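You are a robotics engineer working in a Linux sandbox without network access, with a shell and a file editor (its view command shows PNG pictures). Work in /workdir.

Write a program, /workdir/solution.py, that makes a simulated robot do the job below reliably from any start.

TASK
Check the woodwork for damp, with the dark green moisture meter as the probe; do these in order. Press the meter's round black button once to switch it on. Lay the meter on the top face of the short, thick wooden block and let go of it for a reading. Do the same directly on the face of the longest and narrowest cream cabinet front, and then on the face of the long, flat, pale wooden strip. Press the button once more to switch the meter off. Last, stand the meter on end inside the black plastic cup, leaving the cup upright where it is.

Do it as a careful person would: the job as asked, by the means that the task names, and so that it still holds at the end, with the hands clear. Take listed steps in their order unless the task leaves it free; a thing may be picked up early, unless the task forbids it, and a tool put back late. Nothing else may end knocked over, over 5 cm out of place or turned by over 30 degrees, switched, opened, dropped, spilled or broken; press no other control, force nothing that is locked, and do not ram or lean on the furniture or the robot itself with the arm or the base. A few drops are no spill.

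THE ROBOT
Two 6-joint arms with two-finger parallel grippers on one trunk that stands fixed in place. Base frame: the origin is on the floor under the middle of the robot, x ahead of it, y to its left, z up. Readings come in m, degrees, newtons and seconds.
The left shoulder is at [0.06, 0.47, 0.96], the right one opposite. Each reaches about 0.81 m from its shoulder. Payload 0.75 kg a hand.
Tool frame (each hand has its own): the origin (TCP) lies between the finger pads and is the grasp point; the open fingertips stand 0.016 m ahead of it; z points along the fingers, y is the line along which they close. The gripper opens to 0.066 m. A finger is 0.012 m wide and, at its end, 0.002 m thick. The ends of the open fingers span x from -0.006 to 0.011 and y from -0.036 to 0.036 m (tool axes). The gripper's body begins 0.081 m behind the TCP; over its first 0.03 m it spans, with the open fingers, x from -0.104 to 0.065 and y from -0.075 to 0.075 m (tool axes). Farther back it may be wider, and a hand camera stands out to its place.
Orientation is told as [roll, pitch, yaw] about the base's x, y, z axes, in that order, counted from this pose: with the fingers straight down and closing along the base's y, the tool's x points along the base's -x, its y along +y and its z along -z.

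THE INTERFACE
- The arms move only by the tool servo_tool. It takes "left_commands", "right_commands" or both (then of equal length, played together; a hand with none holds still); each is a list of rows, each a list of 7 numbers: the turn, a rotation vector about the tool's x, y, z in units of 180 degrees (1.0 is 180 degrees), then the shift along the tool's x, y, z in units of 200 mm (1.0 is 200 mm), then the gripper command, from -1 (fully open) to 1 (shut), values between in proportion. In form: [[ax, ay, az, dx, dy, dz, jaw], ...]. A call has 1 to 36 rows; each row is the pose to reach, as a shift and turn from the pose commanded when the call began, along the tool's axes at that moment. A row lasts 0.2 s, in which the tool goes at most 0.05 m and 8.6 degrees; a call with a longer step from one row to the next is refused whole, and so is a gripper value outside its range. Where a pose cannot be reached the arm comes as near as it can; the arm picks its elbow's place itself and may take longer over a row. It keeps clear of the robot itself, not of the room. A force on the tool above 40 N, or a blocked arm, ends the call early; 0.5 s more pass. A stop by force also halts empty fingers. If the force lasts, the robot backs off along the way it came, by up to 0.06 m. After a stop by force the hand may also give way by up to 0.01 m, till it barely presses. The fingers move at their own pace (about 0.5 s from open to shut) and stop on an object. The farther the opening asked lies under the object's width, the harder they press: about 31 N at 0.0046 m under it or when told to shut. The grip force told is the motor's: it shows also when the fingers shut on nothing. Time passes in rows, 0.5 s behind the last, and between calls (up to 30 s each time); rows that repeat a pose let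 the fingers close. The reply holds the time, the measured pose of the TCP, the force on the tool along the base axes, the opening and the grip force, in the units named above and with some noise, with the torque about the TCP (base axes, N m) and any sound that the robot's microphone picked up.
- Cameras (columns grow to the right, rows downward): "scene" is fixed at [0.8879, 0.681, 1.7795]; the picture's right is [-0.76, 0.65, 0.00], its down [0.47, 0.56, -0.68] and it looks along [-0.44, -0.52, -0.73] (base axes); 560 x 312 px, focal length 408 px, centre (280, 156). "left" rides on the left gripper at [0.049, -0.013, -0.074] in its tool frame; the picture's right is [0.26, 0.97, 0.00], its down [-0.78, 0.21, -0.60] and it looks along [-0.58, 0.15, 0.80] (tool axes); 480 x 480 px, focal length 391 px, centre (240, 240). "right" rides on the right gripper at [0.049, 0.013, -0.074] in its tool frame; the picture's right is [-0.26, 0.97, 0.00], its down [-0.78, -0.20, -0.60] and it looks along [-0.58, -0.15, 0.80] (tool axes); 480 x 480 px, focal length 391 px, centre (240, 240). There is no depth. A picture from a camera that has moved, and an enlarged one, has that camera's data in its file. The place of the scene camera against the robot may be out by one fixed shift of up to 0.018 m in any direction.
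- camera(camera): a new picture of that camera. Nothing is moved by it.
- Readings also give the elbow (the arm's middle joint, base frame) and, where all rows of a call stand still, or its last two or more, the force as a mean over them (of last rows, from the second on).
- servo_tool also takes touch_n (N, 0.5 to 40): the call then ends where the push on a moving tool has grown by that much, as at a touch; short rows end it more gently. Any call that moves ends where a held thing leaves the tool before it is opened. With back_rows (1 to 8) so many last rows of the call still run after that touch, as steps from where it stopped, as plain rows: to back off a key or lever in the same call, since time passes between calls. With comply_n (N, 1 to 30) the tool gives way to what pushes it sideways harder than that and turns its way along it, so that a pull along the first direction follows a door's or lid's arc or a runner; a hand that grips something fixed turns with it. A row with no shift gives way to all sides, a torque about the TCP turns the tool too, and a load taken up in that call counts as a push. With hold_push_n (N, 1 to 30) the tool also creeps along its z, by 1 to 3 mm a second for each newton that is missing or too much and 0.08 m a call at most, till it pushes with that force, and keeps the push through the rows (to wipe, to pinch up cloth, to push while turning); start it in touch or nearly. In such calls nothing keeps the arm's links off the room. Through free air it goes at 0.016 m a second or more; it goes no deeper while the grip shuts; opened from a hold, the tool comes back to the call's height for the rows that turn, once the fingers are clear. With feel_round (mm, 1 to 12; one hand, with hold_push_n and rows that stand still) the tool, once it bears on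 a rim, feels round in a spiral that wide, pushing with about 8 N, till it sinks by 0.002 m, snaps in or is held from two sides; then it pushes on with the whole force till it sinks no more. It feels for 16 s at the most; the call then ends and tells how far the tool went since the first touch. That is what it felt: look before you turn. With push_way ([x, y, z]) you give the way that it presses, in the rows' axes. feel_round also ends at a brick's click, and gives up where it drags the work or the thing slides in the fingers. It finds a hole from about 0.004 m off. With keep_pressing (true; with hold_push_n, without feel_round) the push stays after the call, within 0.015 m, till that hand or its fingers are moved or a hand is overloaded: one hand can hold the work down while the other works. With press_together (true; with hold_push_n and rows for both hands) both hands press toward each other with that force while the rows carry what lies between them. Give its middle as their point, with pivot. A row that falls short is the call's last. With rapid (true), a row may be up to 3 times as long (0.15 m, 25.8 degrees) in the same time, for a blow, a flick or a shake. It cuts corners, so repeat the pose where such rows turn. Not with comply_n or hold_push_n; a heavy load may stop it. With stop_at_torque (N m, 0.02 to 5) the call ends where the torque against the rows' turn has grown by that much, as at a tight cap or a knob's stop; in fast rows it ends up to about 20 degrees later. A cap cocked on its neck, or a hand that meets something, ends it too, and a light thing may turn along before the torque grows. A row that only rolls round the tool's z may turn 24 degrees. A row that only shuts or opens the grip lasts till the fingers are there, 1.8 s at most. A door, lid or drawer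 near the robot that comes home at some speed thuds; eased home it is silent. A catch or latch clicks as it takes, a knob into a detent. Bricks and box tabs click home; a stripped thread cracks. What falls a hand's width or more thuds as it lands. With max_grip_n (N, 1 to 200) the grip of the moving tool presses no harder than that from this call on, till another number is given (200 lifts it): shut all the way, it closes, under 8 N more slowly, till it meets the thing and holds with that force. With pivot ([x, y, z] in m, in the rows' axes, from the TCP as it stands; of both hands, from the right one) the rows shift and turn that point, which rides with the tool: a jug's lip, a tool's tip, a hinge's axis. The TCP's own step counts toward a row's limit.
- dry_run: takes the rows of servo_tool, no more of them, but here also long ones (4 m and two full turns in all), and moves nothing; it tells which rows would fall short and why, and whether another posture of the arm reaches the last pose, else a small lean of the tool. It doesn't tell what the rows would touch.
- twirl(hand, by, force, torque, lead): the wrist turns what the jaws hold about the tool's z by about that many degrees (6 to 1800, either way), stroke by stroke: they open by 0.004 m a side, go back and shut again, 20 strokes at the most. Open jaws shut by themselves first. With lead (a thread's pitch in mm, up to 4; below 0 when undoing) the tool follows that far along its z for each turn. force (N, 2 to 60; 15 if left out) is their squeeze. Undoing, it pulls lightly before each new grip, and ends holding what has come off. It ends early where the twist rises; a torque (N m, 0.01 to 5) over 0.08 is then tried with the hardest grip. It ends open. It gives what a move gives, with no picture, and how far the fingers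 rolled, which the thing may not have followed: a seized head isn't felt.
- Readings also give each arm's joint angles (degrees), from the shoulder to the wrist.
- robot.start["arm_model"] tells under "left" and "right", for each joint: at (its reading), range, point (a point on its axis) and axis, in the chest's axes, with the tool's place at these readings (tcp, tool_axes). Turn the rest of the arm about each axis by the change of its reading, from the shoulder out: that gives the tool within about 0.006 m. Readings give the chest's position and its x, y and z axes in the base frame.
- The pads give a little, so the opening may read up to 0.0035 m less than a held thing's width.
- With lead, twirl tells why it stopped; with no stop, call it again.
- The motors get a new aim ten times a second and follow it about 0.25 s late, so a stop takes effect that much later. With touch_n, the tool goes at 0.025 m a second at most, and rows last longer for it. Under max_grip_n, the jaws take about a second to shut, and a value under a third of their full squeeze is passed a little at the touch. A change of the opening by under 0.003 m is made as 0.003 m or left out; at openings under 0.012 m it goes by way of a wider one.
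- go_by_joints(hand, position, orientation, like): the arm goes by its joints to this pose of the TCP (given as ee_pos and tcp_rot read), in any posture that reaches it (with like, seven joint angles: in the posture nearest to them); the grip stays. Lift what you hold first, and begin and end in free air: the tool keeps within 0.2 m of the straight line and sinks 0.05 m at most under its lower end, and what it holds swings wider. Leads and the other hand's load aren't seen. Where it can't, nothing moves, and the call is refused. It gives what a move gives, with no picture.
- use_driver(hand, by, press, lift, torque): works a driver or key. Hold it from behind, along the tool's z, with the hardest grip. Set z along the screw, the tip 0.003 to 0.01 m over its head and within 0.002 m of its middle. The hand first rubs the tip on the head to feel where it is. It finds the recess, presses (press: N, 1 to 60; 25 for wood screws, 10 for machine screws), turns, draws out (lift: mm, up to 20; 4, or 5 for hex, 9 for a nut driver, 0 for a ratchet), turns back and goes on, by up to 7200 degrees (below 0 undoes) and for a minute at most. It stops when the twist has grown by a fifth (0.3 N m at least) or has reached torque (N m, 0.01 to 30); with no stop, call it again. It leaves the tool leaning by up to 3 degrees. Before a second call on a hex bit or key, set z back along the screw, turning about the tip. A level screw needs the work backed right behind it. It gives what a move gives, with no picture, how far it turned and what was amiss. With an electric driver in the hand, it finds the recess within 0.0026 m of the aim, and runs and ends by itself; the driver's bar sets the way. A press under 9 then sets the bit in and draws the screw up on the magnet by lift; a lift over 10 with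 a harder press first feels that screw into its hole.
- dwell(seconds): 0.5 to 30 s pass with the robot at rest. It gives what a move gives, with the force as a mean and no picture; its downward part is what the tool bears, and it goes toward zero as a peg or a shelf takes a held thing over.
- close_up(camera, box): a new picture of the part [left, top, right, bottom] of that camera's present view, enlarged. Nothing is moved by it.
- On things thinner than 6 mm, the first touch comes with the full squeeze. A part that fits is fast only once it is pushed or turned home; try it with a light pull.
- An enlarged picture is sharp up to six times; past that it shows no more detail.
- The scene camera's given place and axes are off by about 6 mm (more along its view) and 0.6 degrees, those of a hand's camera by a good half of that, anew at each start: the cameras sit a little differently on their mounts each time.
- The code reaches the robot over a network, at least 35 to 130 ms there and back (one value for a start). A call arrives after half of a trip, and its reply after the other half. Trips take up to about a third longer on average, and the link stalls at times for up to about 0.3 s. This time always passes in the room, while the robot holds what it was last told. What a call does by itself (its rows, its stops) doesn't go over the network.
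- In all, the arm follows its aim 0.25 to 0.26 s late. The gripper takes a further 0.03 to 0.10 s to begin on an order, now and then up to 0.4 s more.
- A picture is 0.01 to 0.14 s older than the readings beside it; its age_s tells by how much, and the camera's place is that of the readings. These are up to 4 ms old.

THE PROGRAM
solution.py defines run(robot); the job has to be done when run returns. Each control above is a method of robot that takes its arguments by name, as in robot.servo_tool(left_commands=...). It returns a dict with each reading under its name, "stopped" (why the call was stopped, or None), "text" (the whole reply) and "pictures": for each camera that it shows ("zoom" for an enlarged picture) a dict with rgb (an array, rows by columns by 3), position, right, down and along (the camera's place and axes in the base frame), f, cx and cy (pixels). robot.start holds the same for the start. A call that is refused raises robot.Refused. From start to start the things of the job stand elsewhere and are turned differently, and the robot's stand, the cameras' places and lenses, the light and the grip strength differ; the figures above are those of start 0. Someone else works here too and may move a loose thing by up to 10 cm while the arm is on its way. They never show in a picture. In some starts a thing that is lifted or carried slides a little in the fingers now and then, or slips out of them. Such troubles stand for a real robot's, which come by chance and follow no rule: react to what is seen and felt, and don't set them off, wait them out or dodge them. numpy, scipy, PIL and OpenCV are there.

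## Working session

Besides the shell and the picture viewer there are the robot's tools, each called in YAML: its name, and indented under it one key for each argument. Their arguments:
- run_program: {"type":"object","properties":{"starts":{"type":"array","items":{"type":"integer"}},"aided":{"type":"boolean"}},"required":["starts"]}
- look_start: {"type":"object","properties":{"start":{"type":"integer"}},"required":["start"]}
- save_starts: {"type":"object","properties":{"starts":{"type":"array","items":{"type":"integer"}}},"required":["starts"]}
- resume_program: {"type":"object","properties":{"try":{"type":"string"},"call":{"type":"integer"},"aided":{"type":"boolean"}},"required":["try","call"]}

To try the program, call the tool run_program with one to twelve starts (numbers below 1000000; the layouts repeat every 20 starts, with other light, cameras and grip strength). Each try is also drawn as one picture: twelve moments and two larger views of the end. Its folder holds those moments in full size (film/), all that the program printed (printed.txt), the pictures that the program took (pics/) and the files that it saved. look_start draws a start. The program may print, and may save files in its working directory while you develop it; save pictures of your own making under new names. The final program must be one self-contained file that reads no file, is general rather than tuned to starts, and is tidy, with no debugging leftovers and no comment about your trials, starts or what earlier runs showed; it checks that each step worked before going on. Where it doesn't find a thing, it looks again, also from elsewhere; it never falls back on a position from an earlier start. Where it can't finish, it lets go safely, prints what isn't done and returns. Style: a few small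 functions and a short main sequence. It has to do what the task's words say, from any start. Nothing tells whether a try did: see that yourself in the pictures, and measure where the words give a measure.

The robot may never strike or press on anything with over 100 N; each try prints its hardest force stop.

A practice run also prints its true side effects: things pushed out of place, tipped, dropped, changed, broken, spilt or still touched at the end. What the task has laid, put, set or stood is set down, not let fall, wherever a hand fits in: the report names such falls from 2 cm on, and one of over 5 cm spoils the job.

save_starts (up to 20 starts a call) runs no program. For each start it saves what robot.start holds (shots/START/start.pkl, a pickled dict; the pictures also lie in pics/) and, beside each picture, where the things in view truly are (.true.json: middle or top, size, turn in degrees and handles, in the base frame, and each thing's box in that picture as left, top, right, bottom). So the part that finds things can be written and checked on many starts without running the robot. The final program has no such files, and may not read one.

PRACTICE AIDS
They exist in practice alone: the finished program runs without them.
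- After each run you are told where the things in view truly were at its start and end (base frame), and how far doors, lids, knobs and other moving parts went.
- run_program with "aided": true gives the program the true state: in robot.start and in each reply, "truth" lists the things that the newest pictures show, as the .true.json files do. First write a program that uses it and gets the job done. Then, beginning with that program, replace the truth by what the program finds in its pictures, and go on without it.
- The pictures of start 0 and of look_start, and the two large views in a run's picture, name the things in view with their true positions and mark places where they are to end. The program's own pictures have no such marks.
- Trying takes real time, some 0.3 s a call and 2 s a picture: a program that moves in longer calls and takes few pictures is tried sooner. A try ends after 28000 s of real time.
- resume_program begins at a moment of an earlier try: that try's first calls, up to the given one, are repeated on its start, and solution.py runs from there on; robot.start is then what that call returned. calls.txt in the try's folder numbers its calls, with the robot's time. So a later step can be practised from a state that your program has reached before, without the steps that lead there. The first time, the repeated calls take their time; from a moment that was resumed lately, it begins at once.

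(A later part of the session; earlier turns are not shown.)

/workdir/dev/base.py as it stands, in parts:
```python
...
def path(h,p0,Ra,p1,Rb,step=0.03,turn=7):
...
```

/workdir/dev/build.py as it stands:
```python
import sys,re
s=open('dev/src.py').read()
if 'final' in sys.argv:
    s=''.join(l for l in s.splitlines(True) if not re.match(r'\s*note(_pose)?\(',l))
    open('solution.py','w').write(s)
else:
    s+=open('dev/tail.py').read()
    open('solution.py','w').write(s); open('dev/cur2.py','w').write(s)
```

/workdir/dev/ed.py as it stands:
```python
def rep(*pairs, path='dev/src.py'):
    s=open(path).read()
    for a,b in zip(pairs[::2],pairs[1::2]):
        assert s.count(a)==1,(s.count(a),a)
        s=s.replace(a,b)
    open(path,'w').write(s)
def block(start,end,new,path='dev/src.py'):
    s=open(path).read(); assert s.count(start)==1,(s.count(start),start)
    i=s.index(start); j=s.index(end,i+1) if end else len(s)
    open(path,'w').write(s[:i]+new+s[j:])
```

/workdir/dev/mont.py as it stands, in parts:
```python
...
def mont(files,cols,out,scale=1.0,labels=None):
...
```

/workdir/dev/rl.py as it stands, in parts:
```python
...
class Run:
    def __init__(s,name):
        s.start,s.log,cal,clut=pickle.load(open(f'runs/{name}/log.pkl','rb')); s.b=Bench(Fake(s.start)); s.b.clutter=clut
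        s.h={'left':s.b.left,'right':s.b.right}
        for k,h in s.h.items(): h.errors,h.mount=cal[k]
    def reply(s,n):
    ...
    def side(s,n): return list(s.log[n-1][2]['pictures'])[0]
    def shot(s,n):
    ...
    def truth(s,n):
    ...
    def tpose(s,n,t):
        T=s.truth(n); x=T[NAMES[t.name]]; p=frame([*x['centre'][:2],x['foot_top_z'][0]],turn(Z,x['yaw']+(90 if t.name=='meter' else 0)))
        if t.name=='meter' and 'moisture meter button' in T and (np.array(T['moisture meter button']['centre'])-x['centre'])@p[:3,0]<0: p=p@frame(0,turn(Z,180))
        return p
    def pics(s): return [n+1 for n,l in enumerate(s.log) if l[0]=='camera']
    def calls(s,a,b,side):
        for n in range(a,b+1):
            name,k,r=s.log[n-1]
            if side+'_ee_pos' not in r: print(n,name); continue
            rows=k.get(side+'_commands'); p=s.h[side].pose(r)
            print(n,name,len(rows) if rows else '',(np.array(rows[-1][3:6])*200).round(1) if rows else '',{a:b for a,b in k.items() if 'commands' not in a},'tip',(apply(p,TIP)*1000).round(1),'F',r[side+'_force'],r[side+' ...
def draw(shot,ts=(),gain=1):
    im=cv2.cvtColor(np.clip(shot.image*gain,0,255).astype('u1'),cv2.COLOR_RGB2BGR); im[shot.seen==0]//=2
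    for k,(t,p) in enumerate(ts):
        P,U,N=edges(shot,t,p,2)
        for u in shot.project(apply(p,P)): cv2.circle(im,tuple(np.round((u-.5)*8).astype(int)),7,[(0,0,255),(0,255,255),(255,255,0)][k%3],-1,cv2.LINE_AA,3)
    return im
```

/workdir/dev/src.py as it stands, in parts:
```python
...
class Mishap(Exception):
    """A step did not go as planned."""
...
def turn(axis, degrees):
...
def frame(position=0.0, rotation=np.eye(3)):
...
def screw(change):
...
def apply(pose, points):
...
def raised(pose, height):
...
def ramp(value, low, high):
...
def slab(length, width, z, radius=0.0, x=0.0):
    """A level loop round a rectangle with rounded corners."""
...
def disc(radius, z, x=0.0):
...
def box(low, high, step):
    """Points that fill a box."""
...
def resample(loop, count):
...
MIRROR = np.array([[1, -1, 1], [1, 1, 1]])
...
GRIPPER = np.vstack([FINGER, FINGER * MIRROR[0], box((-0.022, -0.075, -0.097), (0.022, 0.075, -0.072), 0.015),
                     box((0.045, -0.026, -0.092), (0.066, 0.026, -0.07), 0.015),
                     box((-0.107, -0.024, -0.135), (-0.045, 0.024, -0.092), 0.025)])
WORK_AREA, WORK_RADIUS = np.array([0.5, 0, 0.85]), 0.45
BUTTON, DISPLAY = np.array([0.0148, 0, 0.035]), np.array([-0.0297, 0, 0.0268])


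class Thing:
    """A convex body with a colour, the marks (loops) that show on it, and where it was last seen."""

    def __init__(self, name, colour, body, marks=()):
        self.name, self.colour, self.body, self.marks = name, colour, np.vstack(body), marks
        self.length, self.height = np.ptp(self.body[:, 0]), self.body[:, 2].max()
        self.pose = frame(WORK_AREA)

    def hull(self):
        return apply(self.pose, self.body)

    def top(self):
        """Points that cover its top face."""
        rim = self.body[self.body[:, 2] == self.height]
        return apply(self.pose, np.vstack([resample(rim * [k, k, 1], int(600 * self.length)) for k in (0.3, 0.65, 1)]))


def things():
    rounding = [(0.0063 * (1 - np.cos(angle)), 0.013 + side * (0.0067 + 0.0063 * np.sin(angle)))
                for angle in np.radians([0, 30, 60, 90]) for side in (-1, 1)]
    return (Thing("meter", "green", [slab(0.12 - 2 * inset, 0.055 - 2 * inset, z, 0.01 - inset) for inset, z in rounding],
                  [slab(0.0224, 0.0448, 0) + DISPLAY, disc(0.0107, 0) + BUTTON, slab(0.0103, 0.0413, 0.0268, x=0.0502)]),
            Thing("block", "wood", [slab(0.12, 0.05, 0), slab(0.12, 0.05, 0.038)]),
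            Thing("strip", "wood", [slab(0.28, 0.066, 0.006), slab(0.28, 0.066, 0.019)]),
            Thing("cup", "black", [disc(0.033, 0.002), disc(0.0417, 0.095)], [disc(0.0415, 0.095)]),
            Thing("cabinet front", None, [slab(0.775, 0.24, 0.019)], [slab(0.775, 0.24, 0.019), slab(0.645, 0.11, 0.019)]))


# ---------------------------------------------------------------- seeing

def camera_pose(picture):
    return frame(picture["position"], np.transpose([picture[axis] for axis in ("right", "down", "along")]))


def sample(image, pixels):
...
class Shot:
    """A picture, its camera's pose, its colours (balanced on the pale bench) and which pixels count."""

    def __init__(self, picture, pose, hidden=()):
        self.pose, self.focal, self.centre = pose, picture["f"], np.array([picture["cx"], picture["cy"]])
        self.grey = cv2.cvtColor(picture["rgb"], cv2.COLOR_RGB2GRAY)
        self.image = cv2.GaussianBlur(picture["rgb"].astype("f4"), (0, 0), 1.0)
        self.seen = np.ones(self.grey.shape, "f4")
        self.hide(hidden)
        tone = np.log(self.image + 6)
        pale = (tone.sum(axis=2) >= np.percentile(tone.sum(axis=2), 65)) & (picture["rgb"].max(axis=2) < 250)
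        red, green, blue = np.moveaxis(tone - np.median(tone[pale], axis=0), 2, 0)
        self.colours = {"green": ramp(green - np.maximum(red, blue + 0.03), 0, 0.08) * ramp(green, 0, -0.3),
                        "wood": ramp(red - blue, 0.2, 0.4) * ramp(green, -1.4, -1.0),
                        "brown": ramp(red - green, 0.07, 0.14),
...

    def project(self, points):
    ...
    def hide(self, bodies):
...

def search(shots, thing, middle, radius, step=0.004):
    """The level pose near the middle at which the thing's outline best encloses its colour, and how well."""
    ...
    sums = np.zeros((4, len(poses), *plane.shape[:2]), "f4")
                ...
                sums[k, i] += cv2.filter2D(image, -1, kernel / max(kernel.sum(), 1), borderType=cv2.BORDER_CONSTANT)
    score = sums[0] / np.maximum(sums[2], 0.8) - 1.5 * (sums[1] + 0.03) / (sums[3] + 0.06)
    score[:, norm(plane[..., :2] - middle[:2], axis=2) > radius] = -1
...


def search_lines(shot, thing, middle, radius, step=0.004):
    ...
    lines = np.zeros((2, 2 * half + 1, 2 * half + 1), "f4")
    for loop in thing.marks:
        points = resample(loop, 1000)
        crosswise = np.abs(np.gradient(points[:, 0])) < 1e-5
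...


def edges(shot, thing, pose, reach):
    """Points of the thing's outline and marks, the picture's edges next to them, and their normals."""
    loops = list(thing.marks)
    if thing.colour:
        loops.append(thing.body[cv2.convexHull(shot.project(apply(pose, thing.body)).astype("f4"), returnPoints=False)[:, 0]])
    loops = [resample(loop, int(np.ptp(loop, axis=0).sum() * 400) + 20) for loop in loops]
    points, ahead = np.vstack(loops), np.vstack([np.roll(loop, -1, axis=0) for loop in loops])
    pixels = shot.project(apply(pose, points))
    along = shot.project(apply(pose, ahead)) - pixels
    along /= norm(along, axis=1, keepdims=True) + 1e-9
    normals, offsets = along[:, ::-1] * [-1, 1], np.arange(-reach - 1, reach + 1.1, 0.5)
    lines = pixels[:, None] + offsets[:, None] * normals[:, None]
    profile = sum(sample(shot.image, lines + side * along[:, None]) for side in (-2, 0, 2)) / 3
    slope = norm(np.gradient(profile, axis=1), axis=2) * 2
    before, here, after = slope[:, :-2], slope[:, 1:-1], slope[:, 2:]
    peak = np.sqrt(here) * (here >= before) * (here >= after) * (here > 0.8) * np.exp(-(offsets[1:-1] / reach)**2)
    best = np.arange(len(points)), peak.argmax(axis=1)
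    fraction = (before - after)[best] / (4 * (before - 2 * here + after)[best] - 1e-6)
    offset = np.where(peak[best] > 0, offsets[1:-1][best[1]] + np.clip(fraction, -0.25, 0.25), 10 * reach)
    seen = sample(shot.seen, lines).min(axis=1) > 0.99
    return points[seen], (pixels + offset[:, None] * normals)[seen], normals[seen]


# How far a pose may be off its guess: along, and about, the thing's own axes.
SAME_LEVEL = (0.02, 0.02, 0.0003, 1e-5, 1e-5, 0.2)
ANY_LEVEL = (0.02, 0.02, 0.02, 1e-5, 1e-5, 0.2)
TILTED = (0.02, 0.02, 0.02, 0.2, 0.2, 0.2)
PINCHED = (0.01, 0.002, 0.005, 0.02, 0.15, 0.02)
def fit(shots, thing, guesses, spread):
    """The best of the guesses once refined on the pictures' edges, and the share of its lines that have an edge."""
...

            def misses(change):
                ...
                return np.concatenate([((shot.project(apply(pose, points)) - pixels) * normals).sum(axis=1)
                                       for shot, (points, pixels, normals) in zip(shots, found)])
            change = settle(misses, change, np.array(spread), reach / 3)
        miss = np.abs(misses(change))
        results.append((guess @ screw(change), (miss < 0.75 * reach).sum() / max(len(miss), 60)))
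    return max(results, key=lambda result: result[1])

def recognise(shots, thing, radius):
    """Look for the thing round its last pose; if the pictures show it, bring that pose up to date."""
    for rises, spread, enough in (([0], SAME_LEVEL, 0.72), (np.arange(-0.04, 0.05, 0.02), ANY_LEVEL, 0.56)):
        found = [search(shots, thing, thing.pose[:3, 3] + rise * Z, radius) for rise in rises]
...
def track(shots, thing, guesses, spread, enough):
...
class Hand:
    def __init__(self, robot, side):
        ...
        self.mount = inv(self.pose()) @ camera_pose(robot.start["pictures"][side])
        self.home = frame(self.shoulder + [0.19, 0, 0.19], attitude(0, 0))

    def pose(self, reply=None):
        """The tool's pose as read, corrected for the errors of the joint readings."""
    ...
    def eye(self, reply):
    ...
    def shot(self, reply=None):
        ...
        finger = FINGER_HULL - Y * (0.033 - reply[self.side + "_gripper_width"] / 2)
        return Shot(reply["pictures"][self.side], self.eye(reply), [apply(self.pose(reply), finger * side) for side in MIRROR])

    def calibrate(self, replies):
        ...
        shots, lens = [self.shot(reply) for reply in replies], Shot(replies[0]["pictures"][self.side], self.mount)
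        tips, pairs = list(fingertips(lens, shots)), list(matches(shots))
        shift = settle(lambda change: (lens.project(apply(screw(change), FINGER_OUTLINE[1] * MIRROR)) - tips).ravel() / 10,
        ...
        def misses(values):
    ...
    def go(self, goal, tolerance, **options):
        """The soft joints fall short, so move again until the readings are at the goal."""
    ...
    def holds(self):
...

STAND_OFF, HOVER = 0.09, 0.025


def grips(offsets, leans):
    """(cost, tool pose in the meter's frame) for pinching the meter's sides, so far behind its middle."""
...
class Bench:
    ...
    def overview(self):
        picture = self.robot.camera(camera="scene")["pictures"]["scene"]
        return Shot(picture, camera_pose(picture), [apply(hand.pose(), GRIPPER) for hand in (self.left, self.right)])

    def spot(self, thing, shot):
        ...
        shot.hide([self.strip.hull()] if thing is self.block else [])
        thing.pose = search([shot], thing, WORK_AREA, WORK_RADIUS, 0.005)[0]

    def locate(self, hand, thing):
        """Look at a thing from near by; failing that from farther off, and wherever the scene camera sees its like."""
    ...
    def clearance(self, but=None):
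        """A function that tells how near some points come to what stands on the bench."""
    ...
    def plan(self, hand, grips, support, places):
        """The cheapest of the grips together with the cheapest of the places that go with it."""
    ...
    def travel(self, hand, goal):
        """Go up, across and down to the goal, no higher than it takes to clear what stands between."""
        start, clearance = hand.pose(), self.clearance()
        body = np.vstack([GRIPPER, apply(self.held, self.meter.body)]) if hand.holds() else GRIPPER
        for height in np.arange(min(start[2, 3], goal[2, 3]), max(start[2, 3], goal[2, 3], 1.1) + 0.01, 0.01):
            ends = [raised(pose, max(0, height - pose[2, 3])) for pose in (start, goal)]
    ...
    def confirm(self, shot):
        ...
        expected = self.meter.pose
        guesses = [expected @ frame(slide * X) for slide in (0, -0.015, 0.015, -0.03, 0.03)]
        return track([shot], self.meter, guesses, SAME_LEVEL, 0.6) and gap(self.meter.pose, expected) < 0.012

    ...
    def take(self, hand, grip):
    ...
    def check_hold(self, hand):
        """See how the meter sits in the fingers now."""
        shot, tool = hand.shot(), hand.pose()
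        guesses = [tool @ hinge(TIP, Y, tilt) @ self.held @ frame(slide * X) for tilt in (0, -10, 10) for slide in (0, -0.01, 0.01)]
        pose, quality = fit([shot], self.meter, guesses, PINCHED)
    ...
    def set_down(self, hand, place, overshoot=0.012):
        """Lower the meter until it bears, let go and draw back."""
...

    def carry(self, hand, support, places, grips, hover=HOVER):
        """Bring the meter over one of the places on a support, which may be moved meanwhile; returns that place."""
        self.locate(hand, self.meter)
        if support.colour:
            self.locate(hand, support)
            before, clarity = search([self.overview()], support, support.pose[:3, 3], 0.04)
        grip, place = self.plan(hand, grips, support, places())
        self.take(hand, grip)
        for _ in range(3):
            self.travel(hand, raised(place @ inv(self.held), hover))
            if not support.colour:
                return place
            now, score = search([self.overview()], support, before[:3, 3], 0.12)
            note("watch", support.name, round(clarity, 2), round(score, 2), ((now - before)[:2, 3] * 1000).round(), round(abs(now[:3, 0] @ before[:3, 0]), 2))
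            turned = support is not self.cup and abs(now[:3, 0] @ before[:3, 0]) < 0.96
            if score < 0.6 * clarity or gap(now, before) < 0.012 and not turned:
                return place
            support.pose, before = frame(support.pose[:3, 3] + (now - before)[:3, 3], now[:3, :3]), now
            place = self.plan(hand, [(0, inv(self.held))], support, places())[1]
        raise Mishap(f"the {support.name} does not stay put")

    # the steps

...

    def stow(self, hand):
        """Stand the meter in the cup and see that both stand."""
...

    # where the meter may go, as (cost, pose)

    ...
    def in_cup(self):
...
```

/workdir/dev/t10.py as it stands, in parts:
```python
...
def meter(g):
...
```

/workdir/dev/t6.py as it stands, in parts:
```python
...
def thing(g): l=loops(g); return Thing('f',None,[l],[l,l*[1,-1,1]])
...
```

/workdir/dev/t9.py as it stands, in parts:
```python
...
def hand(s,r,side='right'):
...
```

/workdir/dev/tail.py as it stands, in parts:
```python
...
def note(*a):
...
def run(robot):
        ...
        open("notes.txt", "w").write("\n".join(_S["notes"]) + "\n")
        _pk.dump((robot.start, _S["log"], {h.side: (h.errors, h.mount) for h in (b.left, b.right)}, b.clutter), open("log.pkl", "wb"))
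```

View /workdir/dev/o.png

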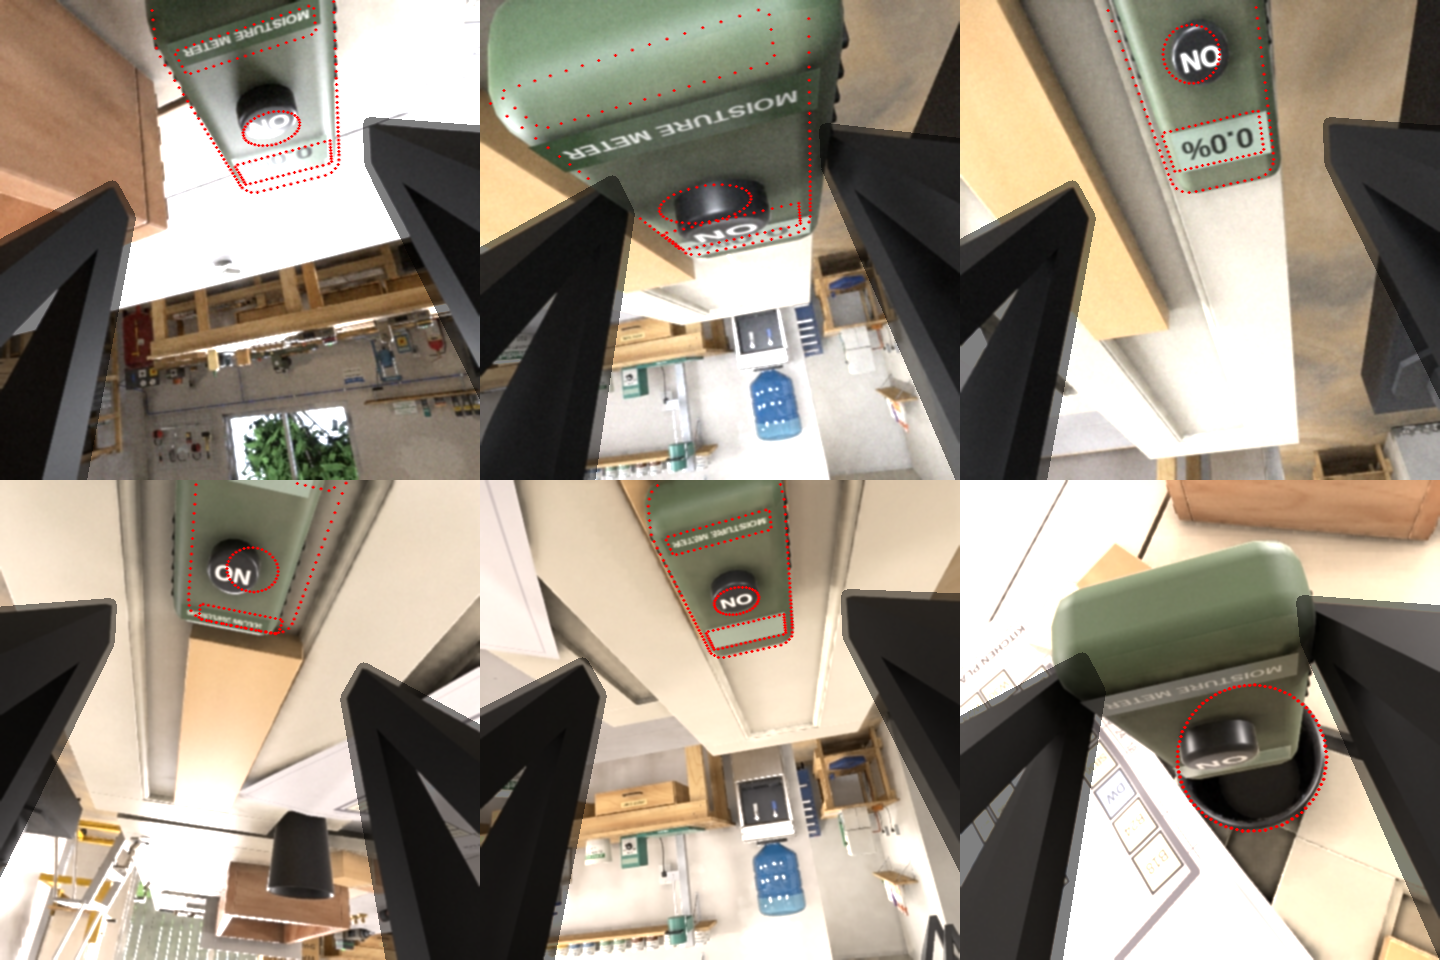

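View /workdir/dev/o2.png

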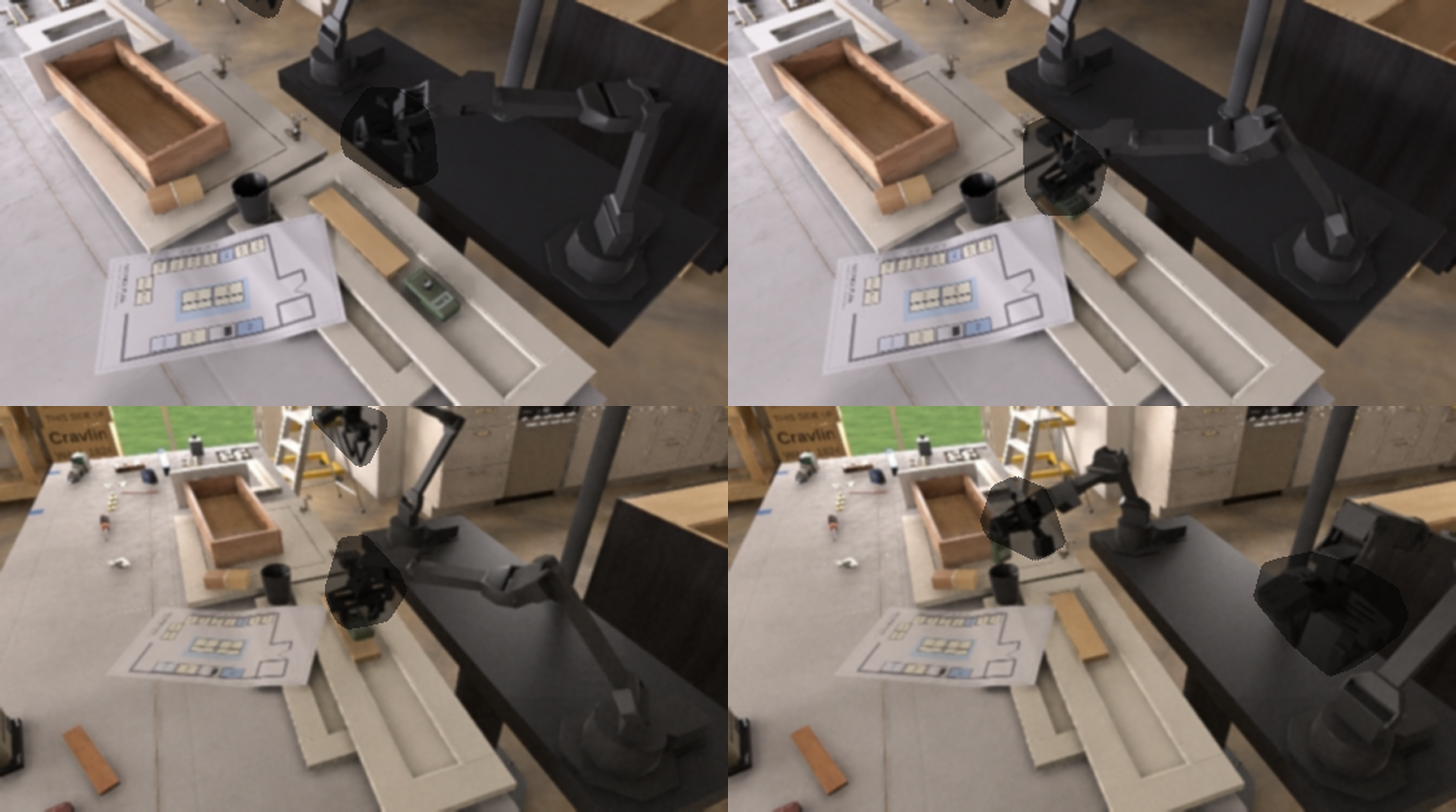

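```bash
cd /workdir; python3 - <<'E'
import sys; sys.path.insert(0,'dev')
from ed import *
block('class Thing:','# ---------------------------------------------------------------- seeing','''class Thing:
    """A convex body with a colour, and where it was last seen.

    Its marks are convex shapes on it, each with a shade: 1 if lighter than the rest, -1 if darker, else 0.
    """

    def __init__(self, name, colour, body, marks=()):
        self.name, self.colour, self.body, self.marks = name, colour, np.vstack(body), list(marks)
        self.length, self.height = np.ptp(self.body[:, 0]), self.body[:, 2].max()
        self.pose = frame(WORK_AREA)

    def hull(self):
        return apply(self.pose, self.body)

    def top(self):
        """Points that cover its top face."""
        rim = self.body[self.body[:, 2] == self.height]
        return apply(self.pose, np.vstack([resample(rim * [k, k, 1], int(600 * self.length)) for k in (0.3, 0.65, 1)]))


def things():
    rounding = [(0.0063 * (1 - np.cos(angle)), 0.013 + side * (0.0067 + 0.0063 * np.sin(angle)))
                for angle in np.radians([0, 30, 60, 90]) for side in (-1, 1)]
    button = np.vstack([disc(0.0107, 0), disc(0.0107, -0.0085)]) + BUTTON
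    return (Thing("meter", "green", [slab(0.12 - 2 * inset, 0.055 - 2 * inset, z, 0.01 - inset) for inset, z in rounding],
                  [(button, -1), (slab(0.0224, 0.0448, 0) + DISPLAY, 1), (slab(0.0103, 0.0413, 0) + LABEL, 0)]),
            Thing("block", "wood", [slab(0.12, 0.05, 0), slab(0.12, 0.05, 0.038)]),
            Thing("strip", "wood", [slab(0.28, 0.066, 0.006), slab(0.28, 0.066, 0.019)]),
            Thing("cup", "black", [disc(0.033, 0.002), disc(0.0417, 0.095)], [(disc(0.0415, 0.095), 0)]),
            Thing("cabinet front", None, [slab(0.775, 0.24, 0.019)], [(slab(0.645, 0.11, 0.019), 0)]))


''')
rep('BUTTON, DISPLAY = np.array([0.0148, 0, 0.035]), np.array([-0.0297, 0, 0.0268])','BUTTON, DISPLAY, LABEL = np.array([[0.0148, 0, 0.035], [-0.0297, 0, 0.0268], [0.0502, 0, 0.0268]])',
'''    for loop in thing.marks:
        points = resample(loop, 1000)''','''    for loop in (thing.body, thing.marks[0][0]):
        points = resample(loop, 1000)''',
'def search(shots, thing, middle, radius, step=0.004):','def search(shots, thing, middle, radius, in_sight=0.8, step=0.004):',
'np.maximum(sums[2], 0.8)','np.maximum(sums[2], in_sight)','WORK_RADIUS, 0.005)','WORK_RADIUS, step=0.005)')
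block('def edges(','# How far a pose','''def edges(shot, thing, pose, reach):
    """Points on the outlines of the thing and its marks, with the picture's edge next to each: place, normal, strength."""
    loops, shades = [], []
    for shape, shade in [(thing.body, 0)] + thing.marks:
        outline = shape[cv2.convexHull(shot.project(apply(pose, shape)).astype("f4"), returnPoints=False)[:, 0]]
        loops.append(resample(outline, int(np.ptp(outline, axis=0).sum() * 400) + 20))
        shades += [[shade]] * len(loops[-1])
    points, ahead = np.vstack(loops), np.vstack([np.roll(loop, -1, axis=0) for loop in loops])
    pixels = shot.project(apply(pose, points))
    along = shot.project(apply(pose, ahead)) - pixels
    along /= norm(along, axis=1, keepdims=True) + 1e-9
    inward, offsets = along[:, ::-1] * [-1, 1], np.arange(-reach - 1, reach + 1.1, 0.5)
    lines = pixels[:, None] + offsets[:, None] * inward[:, None]
    change = 2 * np.gradient(sum(sample(shot.image, lines + side * along[:, None]) for side in (-2, 0, 2)) / 3, axis=1)
    slope = norm(change, axis=2) * (change.sum(axis=2) * shades >= 0)
    before, here, after = slope[:, :-2], slope[:, 1:-1], slope[:, 2:]
    peak = here * (here >= before) * (here >= after) * (here > 1)
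    best = np.arange(len(points)), (peak * np.exp(-2 * (offsets[1:-1] / reach)**2)).argmax(axis=1)
    fraction = (before - after)[best] / (4 * (before - 2 * here + after)[best] - 1e-6)
    offset = np.where(peak[best] > 0, offsets[1:-1][best[1]] + np.clip(fraction, -0.25, 0.25), 10 * reach)
    seen = sample(shot.seen, lines).min(axis=1) > 0.99
    return points[seen], (pixels + offset[:, None] * inward)[seen], inward[seen], ramp(peak[best], 1, 3.5)[seen]


''')
rep('for shot, (points, pixels, normals) in zip(shots, found)])','for shot, (points, pixels, normals, _) in zip(shots, found)])',
'''        miss = np.abs(misses(change))
        results.append((guess @ screw(change), (miss < 0.75 * reach).sum() / max(len(miss), 60)))''',
'''        strengths = np.concatenate([strength for *_, strength in found])
        results.append((guess @ screw(change), strengths[np.abs(misses(change)) < 0.75 * reach].sum() / max(len(strengths), 60)))''')
E
python3 dev/build.py; sed -i 's/P,U,N=edges/P,U,N,_=edges/' dev/rl.py
cat > dev/t16.py <<'E'
import sys,re; sys.path.insert(0,'dev')
from rl import *
def mpose(r,n):
    T=r.truth(n); c=np.array(T['moisture meter']['centre']); b=np.array(T['moisture meter button']['centre'])
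    return r.tpose(n,r.b.meter) if T['moisture meter']['tilt']<8 else None
for name in sys.argv[1:]:
    r=Run(name); m=r.b.meter; bias={}
    for n in r.pics():
        if n<47 or r.side(n)=='scene': continue
        rep=r.reply(n); side=r.side(n); h=r.h[side]; tp=mpose(r,n)
        if tp is None or 'moisture meter' not in [t['name'] for t in rep['truth']]: continue
        sh=r.shot(n); d=norm(sh.pose[:3,3]-tp[:3,3]); u=sh.project(apply(tp,.013*Z)); held=rep[side+'_gripper_width']<.06
        if d>.3 or abs(u[0]-240)>100 and not held: continue
        kind='hold' if held else 'over' if abs(u[1]-240)<60 else 'near'
        if kind=='over':
            m.pose=tp; g,_=search([sh],m,tp[:3,3],.05); p,q=fit([sh],m,[g,g@frame(0,turn(Z,180))],SAME_LEVEL); bias[side]=(p-tp)[:3,3]
            print(n,side,kind,(bias[side]*1000).round(1),round(q,2),'' if p[:3,0]@tp[:3,0]>0 else 'FLIPPED'); continue
        if side not in bias: continue
        g=frame(bias[side])@tp; out=''
        for dx in (-.06,-.03,-.02,-.01,0,.01,.02,.03,.06):
            p,q=fit([sh],m,[g@frame(dx*X)],PINCHED if held else SAME_LEVEL); out+=f' {(inv(g)@p)[0,3]*1000:4.0f}/{q*100:2.0f}'
        print(n,side,kind,out)
E
python3 dev/t16.py 010_start0 | head -48;  python3 dev/t16.py 010_start21 | head -32
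```

```text
49 right over [-3.3  1.9  0. ] 0.74 
52 right near   -61/44  -31/30  -17/32   -9/32    1/70   10/41   21/32   32/30   62/52
61 right over [-3.9  0.6 -0. ] 0.8 
63 right over [-4.   0.5 -0. ] 0.79 
70 right near   -62/43  -30/52  -20/42   -8/44    2/79    9/55   22/45   25/47   63/55
82 right hold   -57/48  -25/49  -20/45  -10/47   -4/58    2/61   16/57   20/59   60/72
89 right near   -62/43  -29/47  -21/41   -7/45    3/69    6/56   19/52   27/54   63/69
93 right over [-4.8  0.1  0.1] 0.81 
96 right near   -63/33  -32/49  -21/37   -8/52    2/61    6/49   20/54   24/51   62/69
114 right hold   -56/49  -24/59  -21/63   -7/72    3/78   13/57   22/54   31/51   62/76
122 right near   -60/37  -32/43  -18/47   -4/80   -3/82    8/59   18/40   27/44   64/60
125 right over [-6.8  2.5  0. ] 0.67 
130 right over [-3.7  2.1 -0. ] 0.76 
138 right near   -61/39  -31/32  -17/39  -11/55    1/93   14/47   19/45   28/57   61/38
143 right over [-3.2  2.3 -0.1] 0.77 
146 right near   -62/36  -30/34  -18/37  -11/45    1/75   12/43   18/46   32/52   62/48
155 right hold   -62/38  -29/36  -15/47   -8/51    0/93    6/59   17/55   31/52   62/65
165 right near   -61/35  -31/40  -18/37  -11/51    1/89    9/50   18/40   29/39   64/49
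169 left over [-3.1 -0.  -0.1] 0.68 
172 left near   -60/27  -31/28  -14/33  -10/41    2/62    2/63   19/53   26/52   61/31
190 left hold   -58/40  -32/33  -16/41   -7/47    0/95   11/44   15/45   28/36   62/40
198 left near   -59/23  -29/29  -13/38  -11/49    1/83   17/58   17/45   25/46   62/32
201 left over [-3.6 -0.6  0. ] 0.72 
209 left near   -55/45  -26/41  -15/46   -9/56   -0/80   16/38   23/38   29/36   59/21
238 left over [-3.2 -0.4  0.1] 0.75 
245 left near   -57/34  -28/45  -16/47   -9/57   -1/67    7/41   23/41   24/41   58/25
271 left over [-3.4 -0.5 -0.1] 0.69 
278 left near   -63/48  -28/40  -17/39   -9/55   -0/69    7/48   23/42   23/43   54/27
304 left over [-3.1 -0.3  0.1] 0.76 
312 left near   -58/33  -24/52  -14/46   -9/53    0/81   16/41   22/42   30/35   60/27
341 left over [-2.9 -0.5  0. ] 0.78 
348 left near   -59/28  -28/43  -17/43   -4/77   -1/68   15/36   21/41   22/40   60/27
50 right over [ 1.  -1.8 -0. ] 0.74 
53 right near   -62/20  -31/28  -20/35   -3/57    0/80   15/39   22/35   28/34   62/39
63 right over [ 1.2 -3.   0. ] 0.8 
65 right over [ 1.5 -2.8 -0.1] 0.74 
72 right near   -62/27  -32/33  -15/38  -13/36    2/87    2/91   18/57   26/50   63/23
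87 right hold   -66/48  -24/40  -15/41   -4/50    2/89    5/58   24/35   35/45   62/53
98 right near   -62/24  -32/37  -19/35  -14/33    2/87    2/91   20/44   27/57   63/44
101 right over [ 1.4 -1.6 -0.1] 0.8 
105 right near   -61/22  -32/32  -20/30  -14/38    2/85    2/86   17/58   29/45   63/40
120 right hold   -65/36  -22/39  -15/39   -4/51    2/84    5/54   22/39   28/39   63/43
128 right near   -60/22  -28/21  -19/35   -7/46    1/88    1/88   18/47   26/45   64/51
134 left over [ 16.2 -38.   -0.1] 0.33 FLIPPED
140 left near   -60/17  -33/24  -21/13   -9/12   -0/14   12/10   22/13   31/12   60/18
157 left hold   -58/28  -34/33  -23/31  -13/12    3/13   14/14   17/17   33/18   62/15
164 left near   -58/33  -33/46  -20/40  -10/28    1/22   13/24   18/22   34/24   61/22
167 left over [-8.8 -5.2  0. ] 0.7 
174 left near   -53/38  -29/42  -14/60   -2/68   -2/64   10/51   20/39   20/37   61/23
187 left hold   -65/48  -21/65  -15/57   -7/66   -1/86    8/64   17/47   36/43   57/53
198 left near   -55/42  -24/49  -17/46   -9/55   -0/71   10/32   16/37   31/31   60/27
204 right over [ 0.9 -3.3  0.2] 0.76 
207 right near   -62/42  -32/43  -17/38  -11/50    0/84    9/45   22/42   28/41   62/40
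217 right over [-0.1 -2.8  0.2] 0.76 
219 right over [ 0.1 -2.7  0.3] 0.78 
226 right near   -64/37  -34/36  -19/37   -9/46   -0/87    4/53   21/46   24/36   66/47
256 right over [ 1.  -2.5  0.2] 0.76 
263 right near   -64/36  -35/35  -15/41   -9/44   -0/84    5/54   21/48   31/45   68/51
304 right over [ 0.8 -2.6  0.1] 0.77 
312 right near   -64/34  -33/38  -17/41   -1/82    0/76    4/53   23/40   28/38   61/41
342 right over [ 0.7 -2.5  0.1] 0.73 
351 right near   -64/35  -34/33  -12/47   -9/43    0/83    5/49   22/44   23/43   68/53
380 right over [ 0.3 -3.5 -0. ] 0.76 
389 right near   -64/34  -34/35  -19/30   -9/43    0/84    5/53   21/49   25/31   68/45
```

```bash
cd /workdir; python3 - <<'E'
import sys; sys.path.insert(0,'dev')
from rl import *
a,b=Run('010_start0'),Run('010_start21')
m=b.b.meter; sh=b.shot(134)
ims=[draw(sh,[(m,b.tpose(134,m))]),np.dstack([sh.colours['green']*255]*3).astype('u1')]
c=b.b.cup
for n in (240,281,327,364):
    sh=b.shot(n); T=b.truth(n); tp=b.tpose(n,c)
    # meter hull from the truth
    ctr=np.array(T['moisture meter']['centre']); bt=np.array(T['moisture meter button']['centre'])-ctr; zz=bt*[1,1,0]/norm(bt[:2]); xx=Z*np.sign(bt[2])
    mp=frame(ctr+[.002,-.002,0],np.c_[xx,np.cross(zz,xx),zz])@frame(-.013*Z)
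    sh.hide([apply(mp,np.vstack([m.body,m.marks[0][0]]))])
    out=''
    for d in ((0,0),(.006,0),(0,.006),(-.006,-.006),(.012,0),(0,-.012),(.03,0),(0,.03),(-.03,0),(0,-.03),(.05,.05)):
        p,q=fit([sh],c,[frame([*d,0])@tp],SAME_LEVEL); out+=f' {((p-tp)[:2,3]*1000).round()}{q*100:.0f}'
    print(n,out)
ims.append(draw(sh,[(c,fit([sh],c,[tp],SAME_LEVEL)[0])],2))
mont(ims,3,'dev/o.png')
for r,t,ns in ((a,'block',(67,80)),(a,'strip',(205,219,222,224)),(b,'strip',(171,185)),(b,'cup',(223,238,279))):
    t=getattr(r.b,t); before,cl=search([r.shot(ns[0])],t,r.tpose(ns[0],t)[:3,3],.04,.3)
    for n in ns[1:]:
        sh=r.shot(n); near,s1=search([sh],t,before[:3,3],.009,.3); far,s2=search([sh],t,before[:3,3],.12,.3)
        print(t.name,n,round(cl,2),round(s1,2),round(s2,2),((far-before)[:2,3]*1000).round())
for r in (a,b):
    for side,names in (('left',('strip','front')),('right',('meter','block','cup'))):
        S=[r.shot(n) for n in r.pics() if r.side(n)==side][:7]
        for nm in names:
            t=getattr(r.b,nm); tp=r.tpose(46,t)
            g=[search(S,t,tp[:3,3],.05)[0]] if t.colour else [tp@frame(k*Y) for k in (0,.008,-.008)]
            p,q=fit(S,t,g+[g[0]@frame(0,turn(Z,180))],ANY_LEVEL); print(nm,((p-tp)[:3,3]*1000).round(1),round(q,2),end=' | ')
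    print()
E
```

```text
240  [ 1. -1.]82 [2. 0.]91 [ 1. -0.]74 [ 1. -2.]86 [ 5. -2.]64 [ 3. -4.]79 [28.  4.]36 [ 2. 28.]48 [-25.  -2.]33 [ -6. -48.]31 [53. 54.]38
281  [ 1. -0.]77 [ 3. -1.]92 [ 1. -0.]75 [ 1. -3.]81 [ 5. -2.]67 [ 3. -3.]82 [26.  6.]37 [ 2. 27.]44 [-26.  -1.]21 [  6. -22.]10 [53. 55.]36
327  [2. 0.]94 [2. 0.]95 [ 1. -0.]82 [ 1. -3.]88 [ 3. -1.]94 [ 3. -4.]77 [27.  4.]29 [ 2. 27.]46 [-26.  -2.]27 [  2. -13.]18 [51. 50.]34
364  [ 1. -0.]77 [ 3. -1.]87 [ 1. -0.]78 [ 1. -3.]86 [ 3. -1.]89 [ 2. -4.]86 [26.  5.]32 [ 2. 27.]47 [-26.  -1.]27 [ -4. -48.]37 [54. 56.]36
block 80 0.51 0.74 0.74 [4. 0.]
strip 219 0.8 0.8 0.8 [0. 4.]
strip 222 0.8 0.8 0.8 [0. 0.]
strip 224 0.8 0.79 0.79 [0. 0.]
strip 185 0.76 0.49 0.49 [-4.  4.]
cup 238 0.67 0.66 0.66 [ 0. -4.]
cup 279 0.67 0.66 0.66 [ 0. -4.]
strip [-2.7  1.7  0.1] 0.96 | front [-2.8  1.7  0.3] 0.82 | meter [-4.7  1.8 -1.1] 0.84 | block [-3.9  0.1 -0.5] 0.9 | cup [-3.7  1.2  1.7] 0.8 | 
strip [-7.5 -9.1 -1.4] 0.66 | front [-9.5 -4.  -1. ] 0.62 | meter [ 0.4 -2.3  0.5] 0.81 | block [ 1.4 -1.6 -0.1] 0.96 | cup [ 0.8 -1.1  1.2] 0.87 | 
```

View /workdir/dev/o.png

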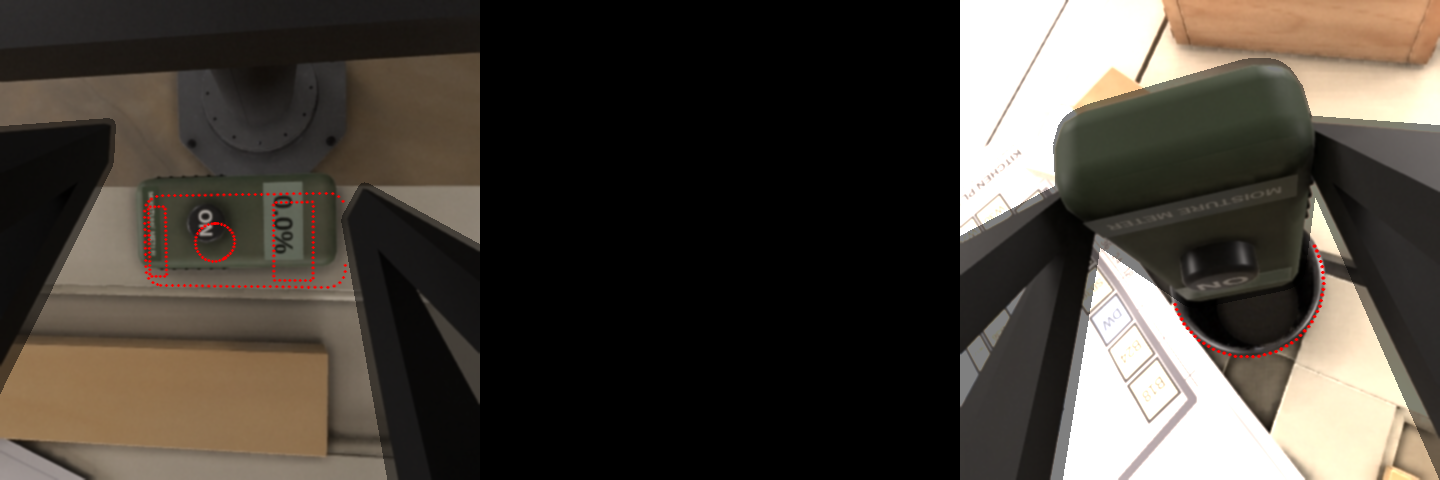

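```bash
cd /workdir; python3 - <<'E'
import sys; sys.path.insert(0,'dev')
from rl import *
for name in ('010_start0','010_start21'):
  r=Run(name)
  for side in ('left','right'):
    out=[]
    for n in [n for n in r.pics() if r.side(n)==side][:20]:
        sh=r.shot(n); tone=np.log(sh.image+6); pale=(tone.sum(2)>=np.percentile(tone.sum(2),65))&(sh.image.max(2)<250); t=np.median(tone[pale],axis=0)
        s=f'{n}:{100*(t[0]-t[1]):.0f},{100*(t[2]-t[1]):.0f},{np.exp(t[1]):.0f}'
        T=r.truth(n); m=r.b.meter; u=sh.project(apply(r.tpose(n,m),np.array([[-.008,.016,.026],[-.008,-.016,.026],[-.05,0,.026]])))
        if (u>0).all() and (u<480).all() and sample(sh.seen,u[None]).min()>0:
            c=np.median(sample(tone,u[None])[0],axis=0); s+=f'({100*(c[0]-c[1]):.0f},{100*(c[2]-c[1]):.0f})'
        out.append(s)
    print(name,side,*out)
E
```

```text
010_start0 left 6:1,-3,188 9:0,3,181(-5,-4) 12:2,-5,165 15:2,-5,168 18:2,-4,164 21:2,-3,171 24:1,-2,158 169:8,-6,149(-5,-15) 172:3,-22,141(-5,-17) 190:2,-5,156(-6,-17) 198:2,-5,162(-5,-16) 201:2,-6,149(-5,-16) 204:2,-5,158 209:3,-5,165 238:2,-5,163(-5,-15) 241:2,-5,170(-5,-16) 245:3,-5,154 271:2,-5,156(-5,-16) 274:2,-5,173(-6,-17) 278:3,-5,162
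010_start0 right 28:8,-6,172(-3,-18) 31:5,-4,159(-3,-15) 34:11,-9,154(-5,-19) 37:6,-3,165(-6,-19) 40:6,-4,169(-4,-20) 43:8,-6,158(-7,-21) 46:5,-7,165(-6,-17) 49:5,-8,146(-3,-20) 52:6,-4,176(-7,-16) 61:4,-7,155(-5,-18) 63:4,-7,140(-4,-18) 66:4,-4,195 70:3,-5,161(9,-14) 82:0,0,145(-0,-0) 89:2,-1,210(-2,-4) 93:4,-4,205(-3,-16) 96:2,-2,205(-1,-1) 114:5,-7,155(-5,-17) 122:9,-4,169(-4,-17) 125:13,-9,153(-4,-16)
010_start21 left 6:7,-9,151 9:7,-7,143 12:8,-10,145(0,-14) 15:7,-10,145(3,-16) 18:7,-10,163 21:7,-8,155 24:7,-9,142 134:19,-29,119(-1,-24) 137:13,-12,127(-0,-24) 140:14,-12,143 157:9,-12,146 164:8,-10,149 167:8,-11,136(-2,-23) 170:6,-5,161 174:8,-10,158 187:8,-11,127 198:9,-11,152(-1,-23)
010_start21 right 28:8,-9,154(2,-22) 31:15,-15,132(1,-25) 34:7,-5,167(1,-23) 37:9,-13,140(1,-24) 40:10,-11,140(1,-25) 43:9,-12,147(1,-25) 46:8,-7,154(1,-22) 50:10,-14,135(1,-24) 53:9,-11,140(2,-23) 63:9,-14,145(1,-25) 65:9,-14,136(1,-24) 68:9,-9,167 72:11,-13,145(2,-22) 87:8,-8,159(2,-13) 98:8,-7,158(2,-21) 101:8,-8,163(1,-24) 105:7,-7,167(2,-20) 120:12,-19,110(2,-24) 128:18,-14,139(2,-24) 204:8,-12,147(3,-24)
```

```bash
cd /workdir; python3 - <<'E'
import sys; sys.path.insert(0,'dev')
from ed import *
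rep('def __init__(self, picture, pose, hidden=()):','def __init__(self, picture, pose, hidden=(), cast=None):',
'''        red, green, blue = np.moveaxis(tone - np.median(tone[pale], axis=0), 2, 0)
''','''        white = np.median(tone[pale], axis=0)
        self.cast = white - white[1] if cast is None else cast
        red, green, blue = np.moveaxis(tone - white[1] - self.cast, 2, 0)
''',
'''        self.home = frame''','''        self.cast = None
        self.home = frame''',
'''        return Shot(reply["pictures"][self.side], self.eye(reply), [apply(self.pose(reply), finger * side) for side in MIRROR])''',
'''        fingers = [apply(self.pose(reply), finger * side) for side in MIRROR]
        return Shot(reply["pictures"][self.side], self.eye(reply), fingers, self.cast)''',
'''        tips, pairs = list(''','''        self.cast = np.median([shot.cast for shot in shots], axis=0)
        tips, pairs = list(''',
'SAME_LEVEL, 0.72), (np.arange(-0.04, 0.05, 0.02), ANY_LEVEL, 0.56))','SAME_LEVEL, 0.66), (np.arange(-0.04, 0.05, 0.02), ANY_LEVEL, 0.5))',
'''        guesses = [expected @ frame(slide * X) for slide in (0, -0.015, 0.015, -0.03, 0.03)]
        return track([shot], self.meter, guesses, SAME_LEVEL, 0.6)''','''        return track([shot], self.meter, [expected @ slide for slide in SLIDES], SAME_LEVEL, 0.56)''',
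'''self.held @ frame(slide * X) for tilt in (0, -10, 10) for slide in (0, -0.01, 0.01)]''','''self.held @ slide for tilt in (0, -10, 10) for slide in SLIDES]''',
'STAND_OFF, HOVER = 0.09, 0.025\n','STAND_OFF, HOVER = 0.09, 0.025\nSLIDES = [frame(0.007 * steps * X) for steps in range(-4, 5)]\n',
'''        return apply(self.pose, self.body)
''','''        return apply(self.pose if pose is None else pose, np.vstack([self.body] + [shape for shape, _ in self.marks]))
''','def hull(self):','def hull(self, pose=None):',
'''        return Shot(picture, camera_pose(picture), [apply(hand.pose(), GRIPPER) for hand in (self.left, self.right)])
''','''        return Shot(picture, camera_pose(picture), [apply(hand.pose(), self.outline(hand)) for hand in (self.left, self.right)])

    def outline(self, hand):
        """Points of the gripper and of what it holds, in the tool's frame."""
        return np.vstack([GRIPPER, self.meter.hull(self.held)]) if hand.holds() else GRIPPER
''','''        start, clearance = hand.pose(), self.clearance()
        body = np.vstack([GRIPPER, apply(self.held, self.meter.body)]) if hand.holds() else GRIPPER
''','''        start, clearance, body = hand.pose(), self.clearance(), self.outline(hand)
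''')
block('    def carry(self','    # the steps','''    def carry(self, hand, support, places, grips, hover=HOVER):
        """Bring the meter over one of the places on a support, which may be moved meanwhile; returns that place."""
        self.locate(hand, self.meter)
        if support.colour:
            self.locate(hand, support)
            before = search([self.overview()], support, support.pose[:3, 3], 0.04, 0.3)[0]
        grip, place = self.plan(hand, grips, support, places())
        self.take(hand, grip)
        for _ in range(3):
            self.travel(hand, raised(place @ inv(self.held), hover))
            if not support.colour:
                return place
            shot = self.overview()
            (_, stayed), (now, moved) = (search([shot], support, before[:3, 3], radius, 0.3) for radius in (0.009, 0.12))
            note("watch", support.name, round(stayed, 2), round(moved, 2), ((now - before)[:2, 3] * 1000).round())
            if moved < max(stayed + 0.12, 0.35):
                return place
            support.pose, before = frame(support.pose[:3, 3] + (now - before)[:3, 3], now[:3, :3]), now
            place = self.plan(hand, [(0, inv(self.held))], support, places())[1]
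        raise Mishap(f"the {support.name} does not stay put")

''')
block('    def stow(self','    # where the meter may go','''    def cup_shows(self, shot, meter_pose):
        """Whether the cup's rim shows round the meter about where it is thought to be."""
        guesses = [frame(shift) @ self.cup.pose for shift in box((-0.008, -0.008, 0), (0.008, 0.008, 0), 0.008)]
        return track([shot.hide([self.meter.hull(meter_pose)])], self.cup, guesses, SAME_LEVEL, 0.6)

    def stow(self, hand):
        """Stand the meter in the cup and see that both stand."""
        depth = self.cup.height + HOVER
        self.carry(hand, self.cup, self.in_cup, grips((0.038,), (35, 40, 45)), depth)
        shot, now = self.check_hold(hand), hand.pose() @ self.held
        if not self.cup_shows(shot, now):
            raise Mishap("the cup does not show under the meter")
        place = min((pose for _, pose in self.in_cup()), key=lambda pose: norm((pose - now)[:3, :3]))
        hand.go(raised(place @ inv(self.held), depth - 0.01), 0.002, pace=0.01)
        hand.go(raised(place @ inv(self.held), 0.06), 0.003, pace=0.005, touch_n=10)
        self.set_down(hand, place, 0.002)
        shot = hand.shot()
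        track([shot], self.meter, [self.meter.pose], TILTED, 0.3)
        note("cup", self.cup_shows(shot, self.meter.pose))

''')
rep('''{h.side: (h.errors, h.mount) for''','''{h.side: (h.errors, h.mount, h.cast) for''',path='dev/tail.py')
rep('h.errors,h.mount=cal[k]','h.errors,h.mount,h.cast=(*cal[k],None)[:3]',path='dev/rl.py')
E
python3 dev/build.py
```

```text
(no output)
```

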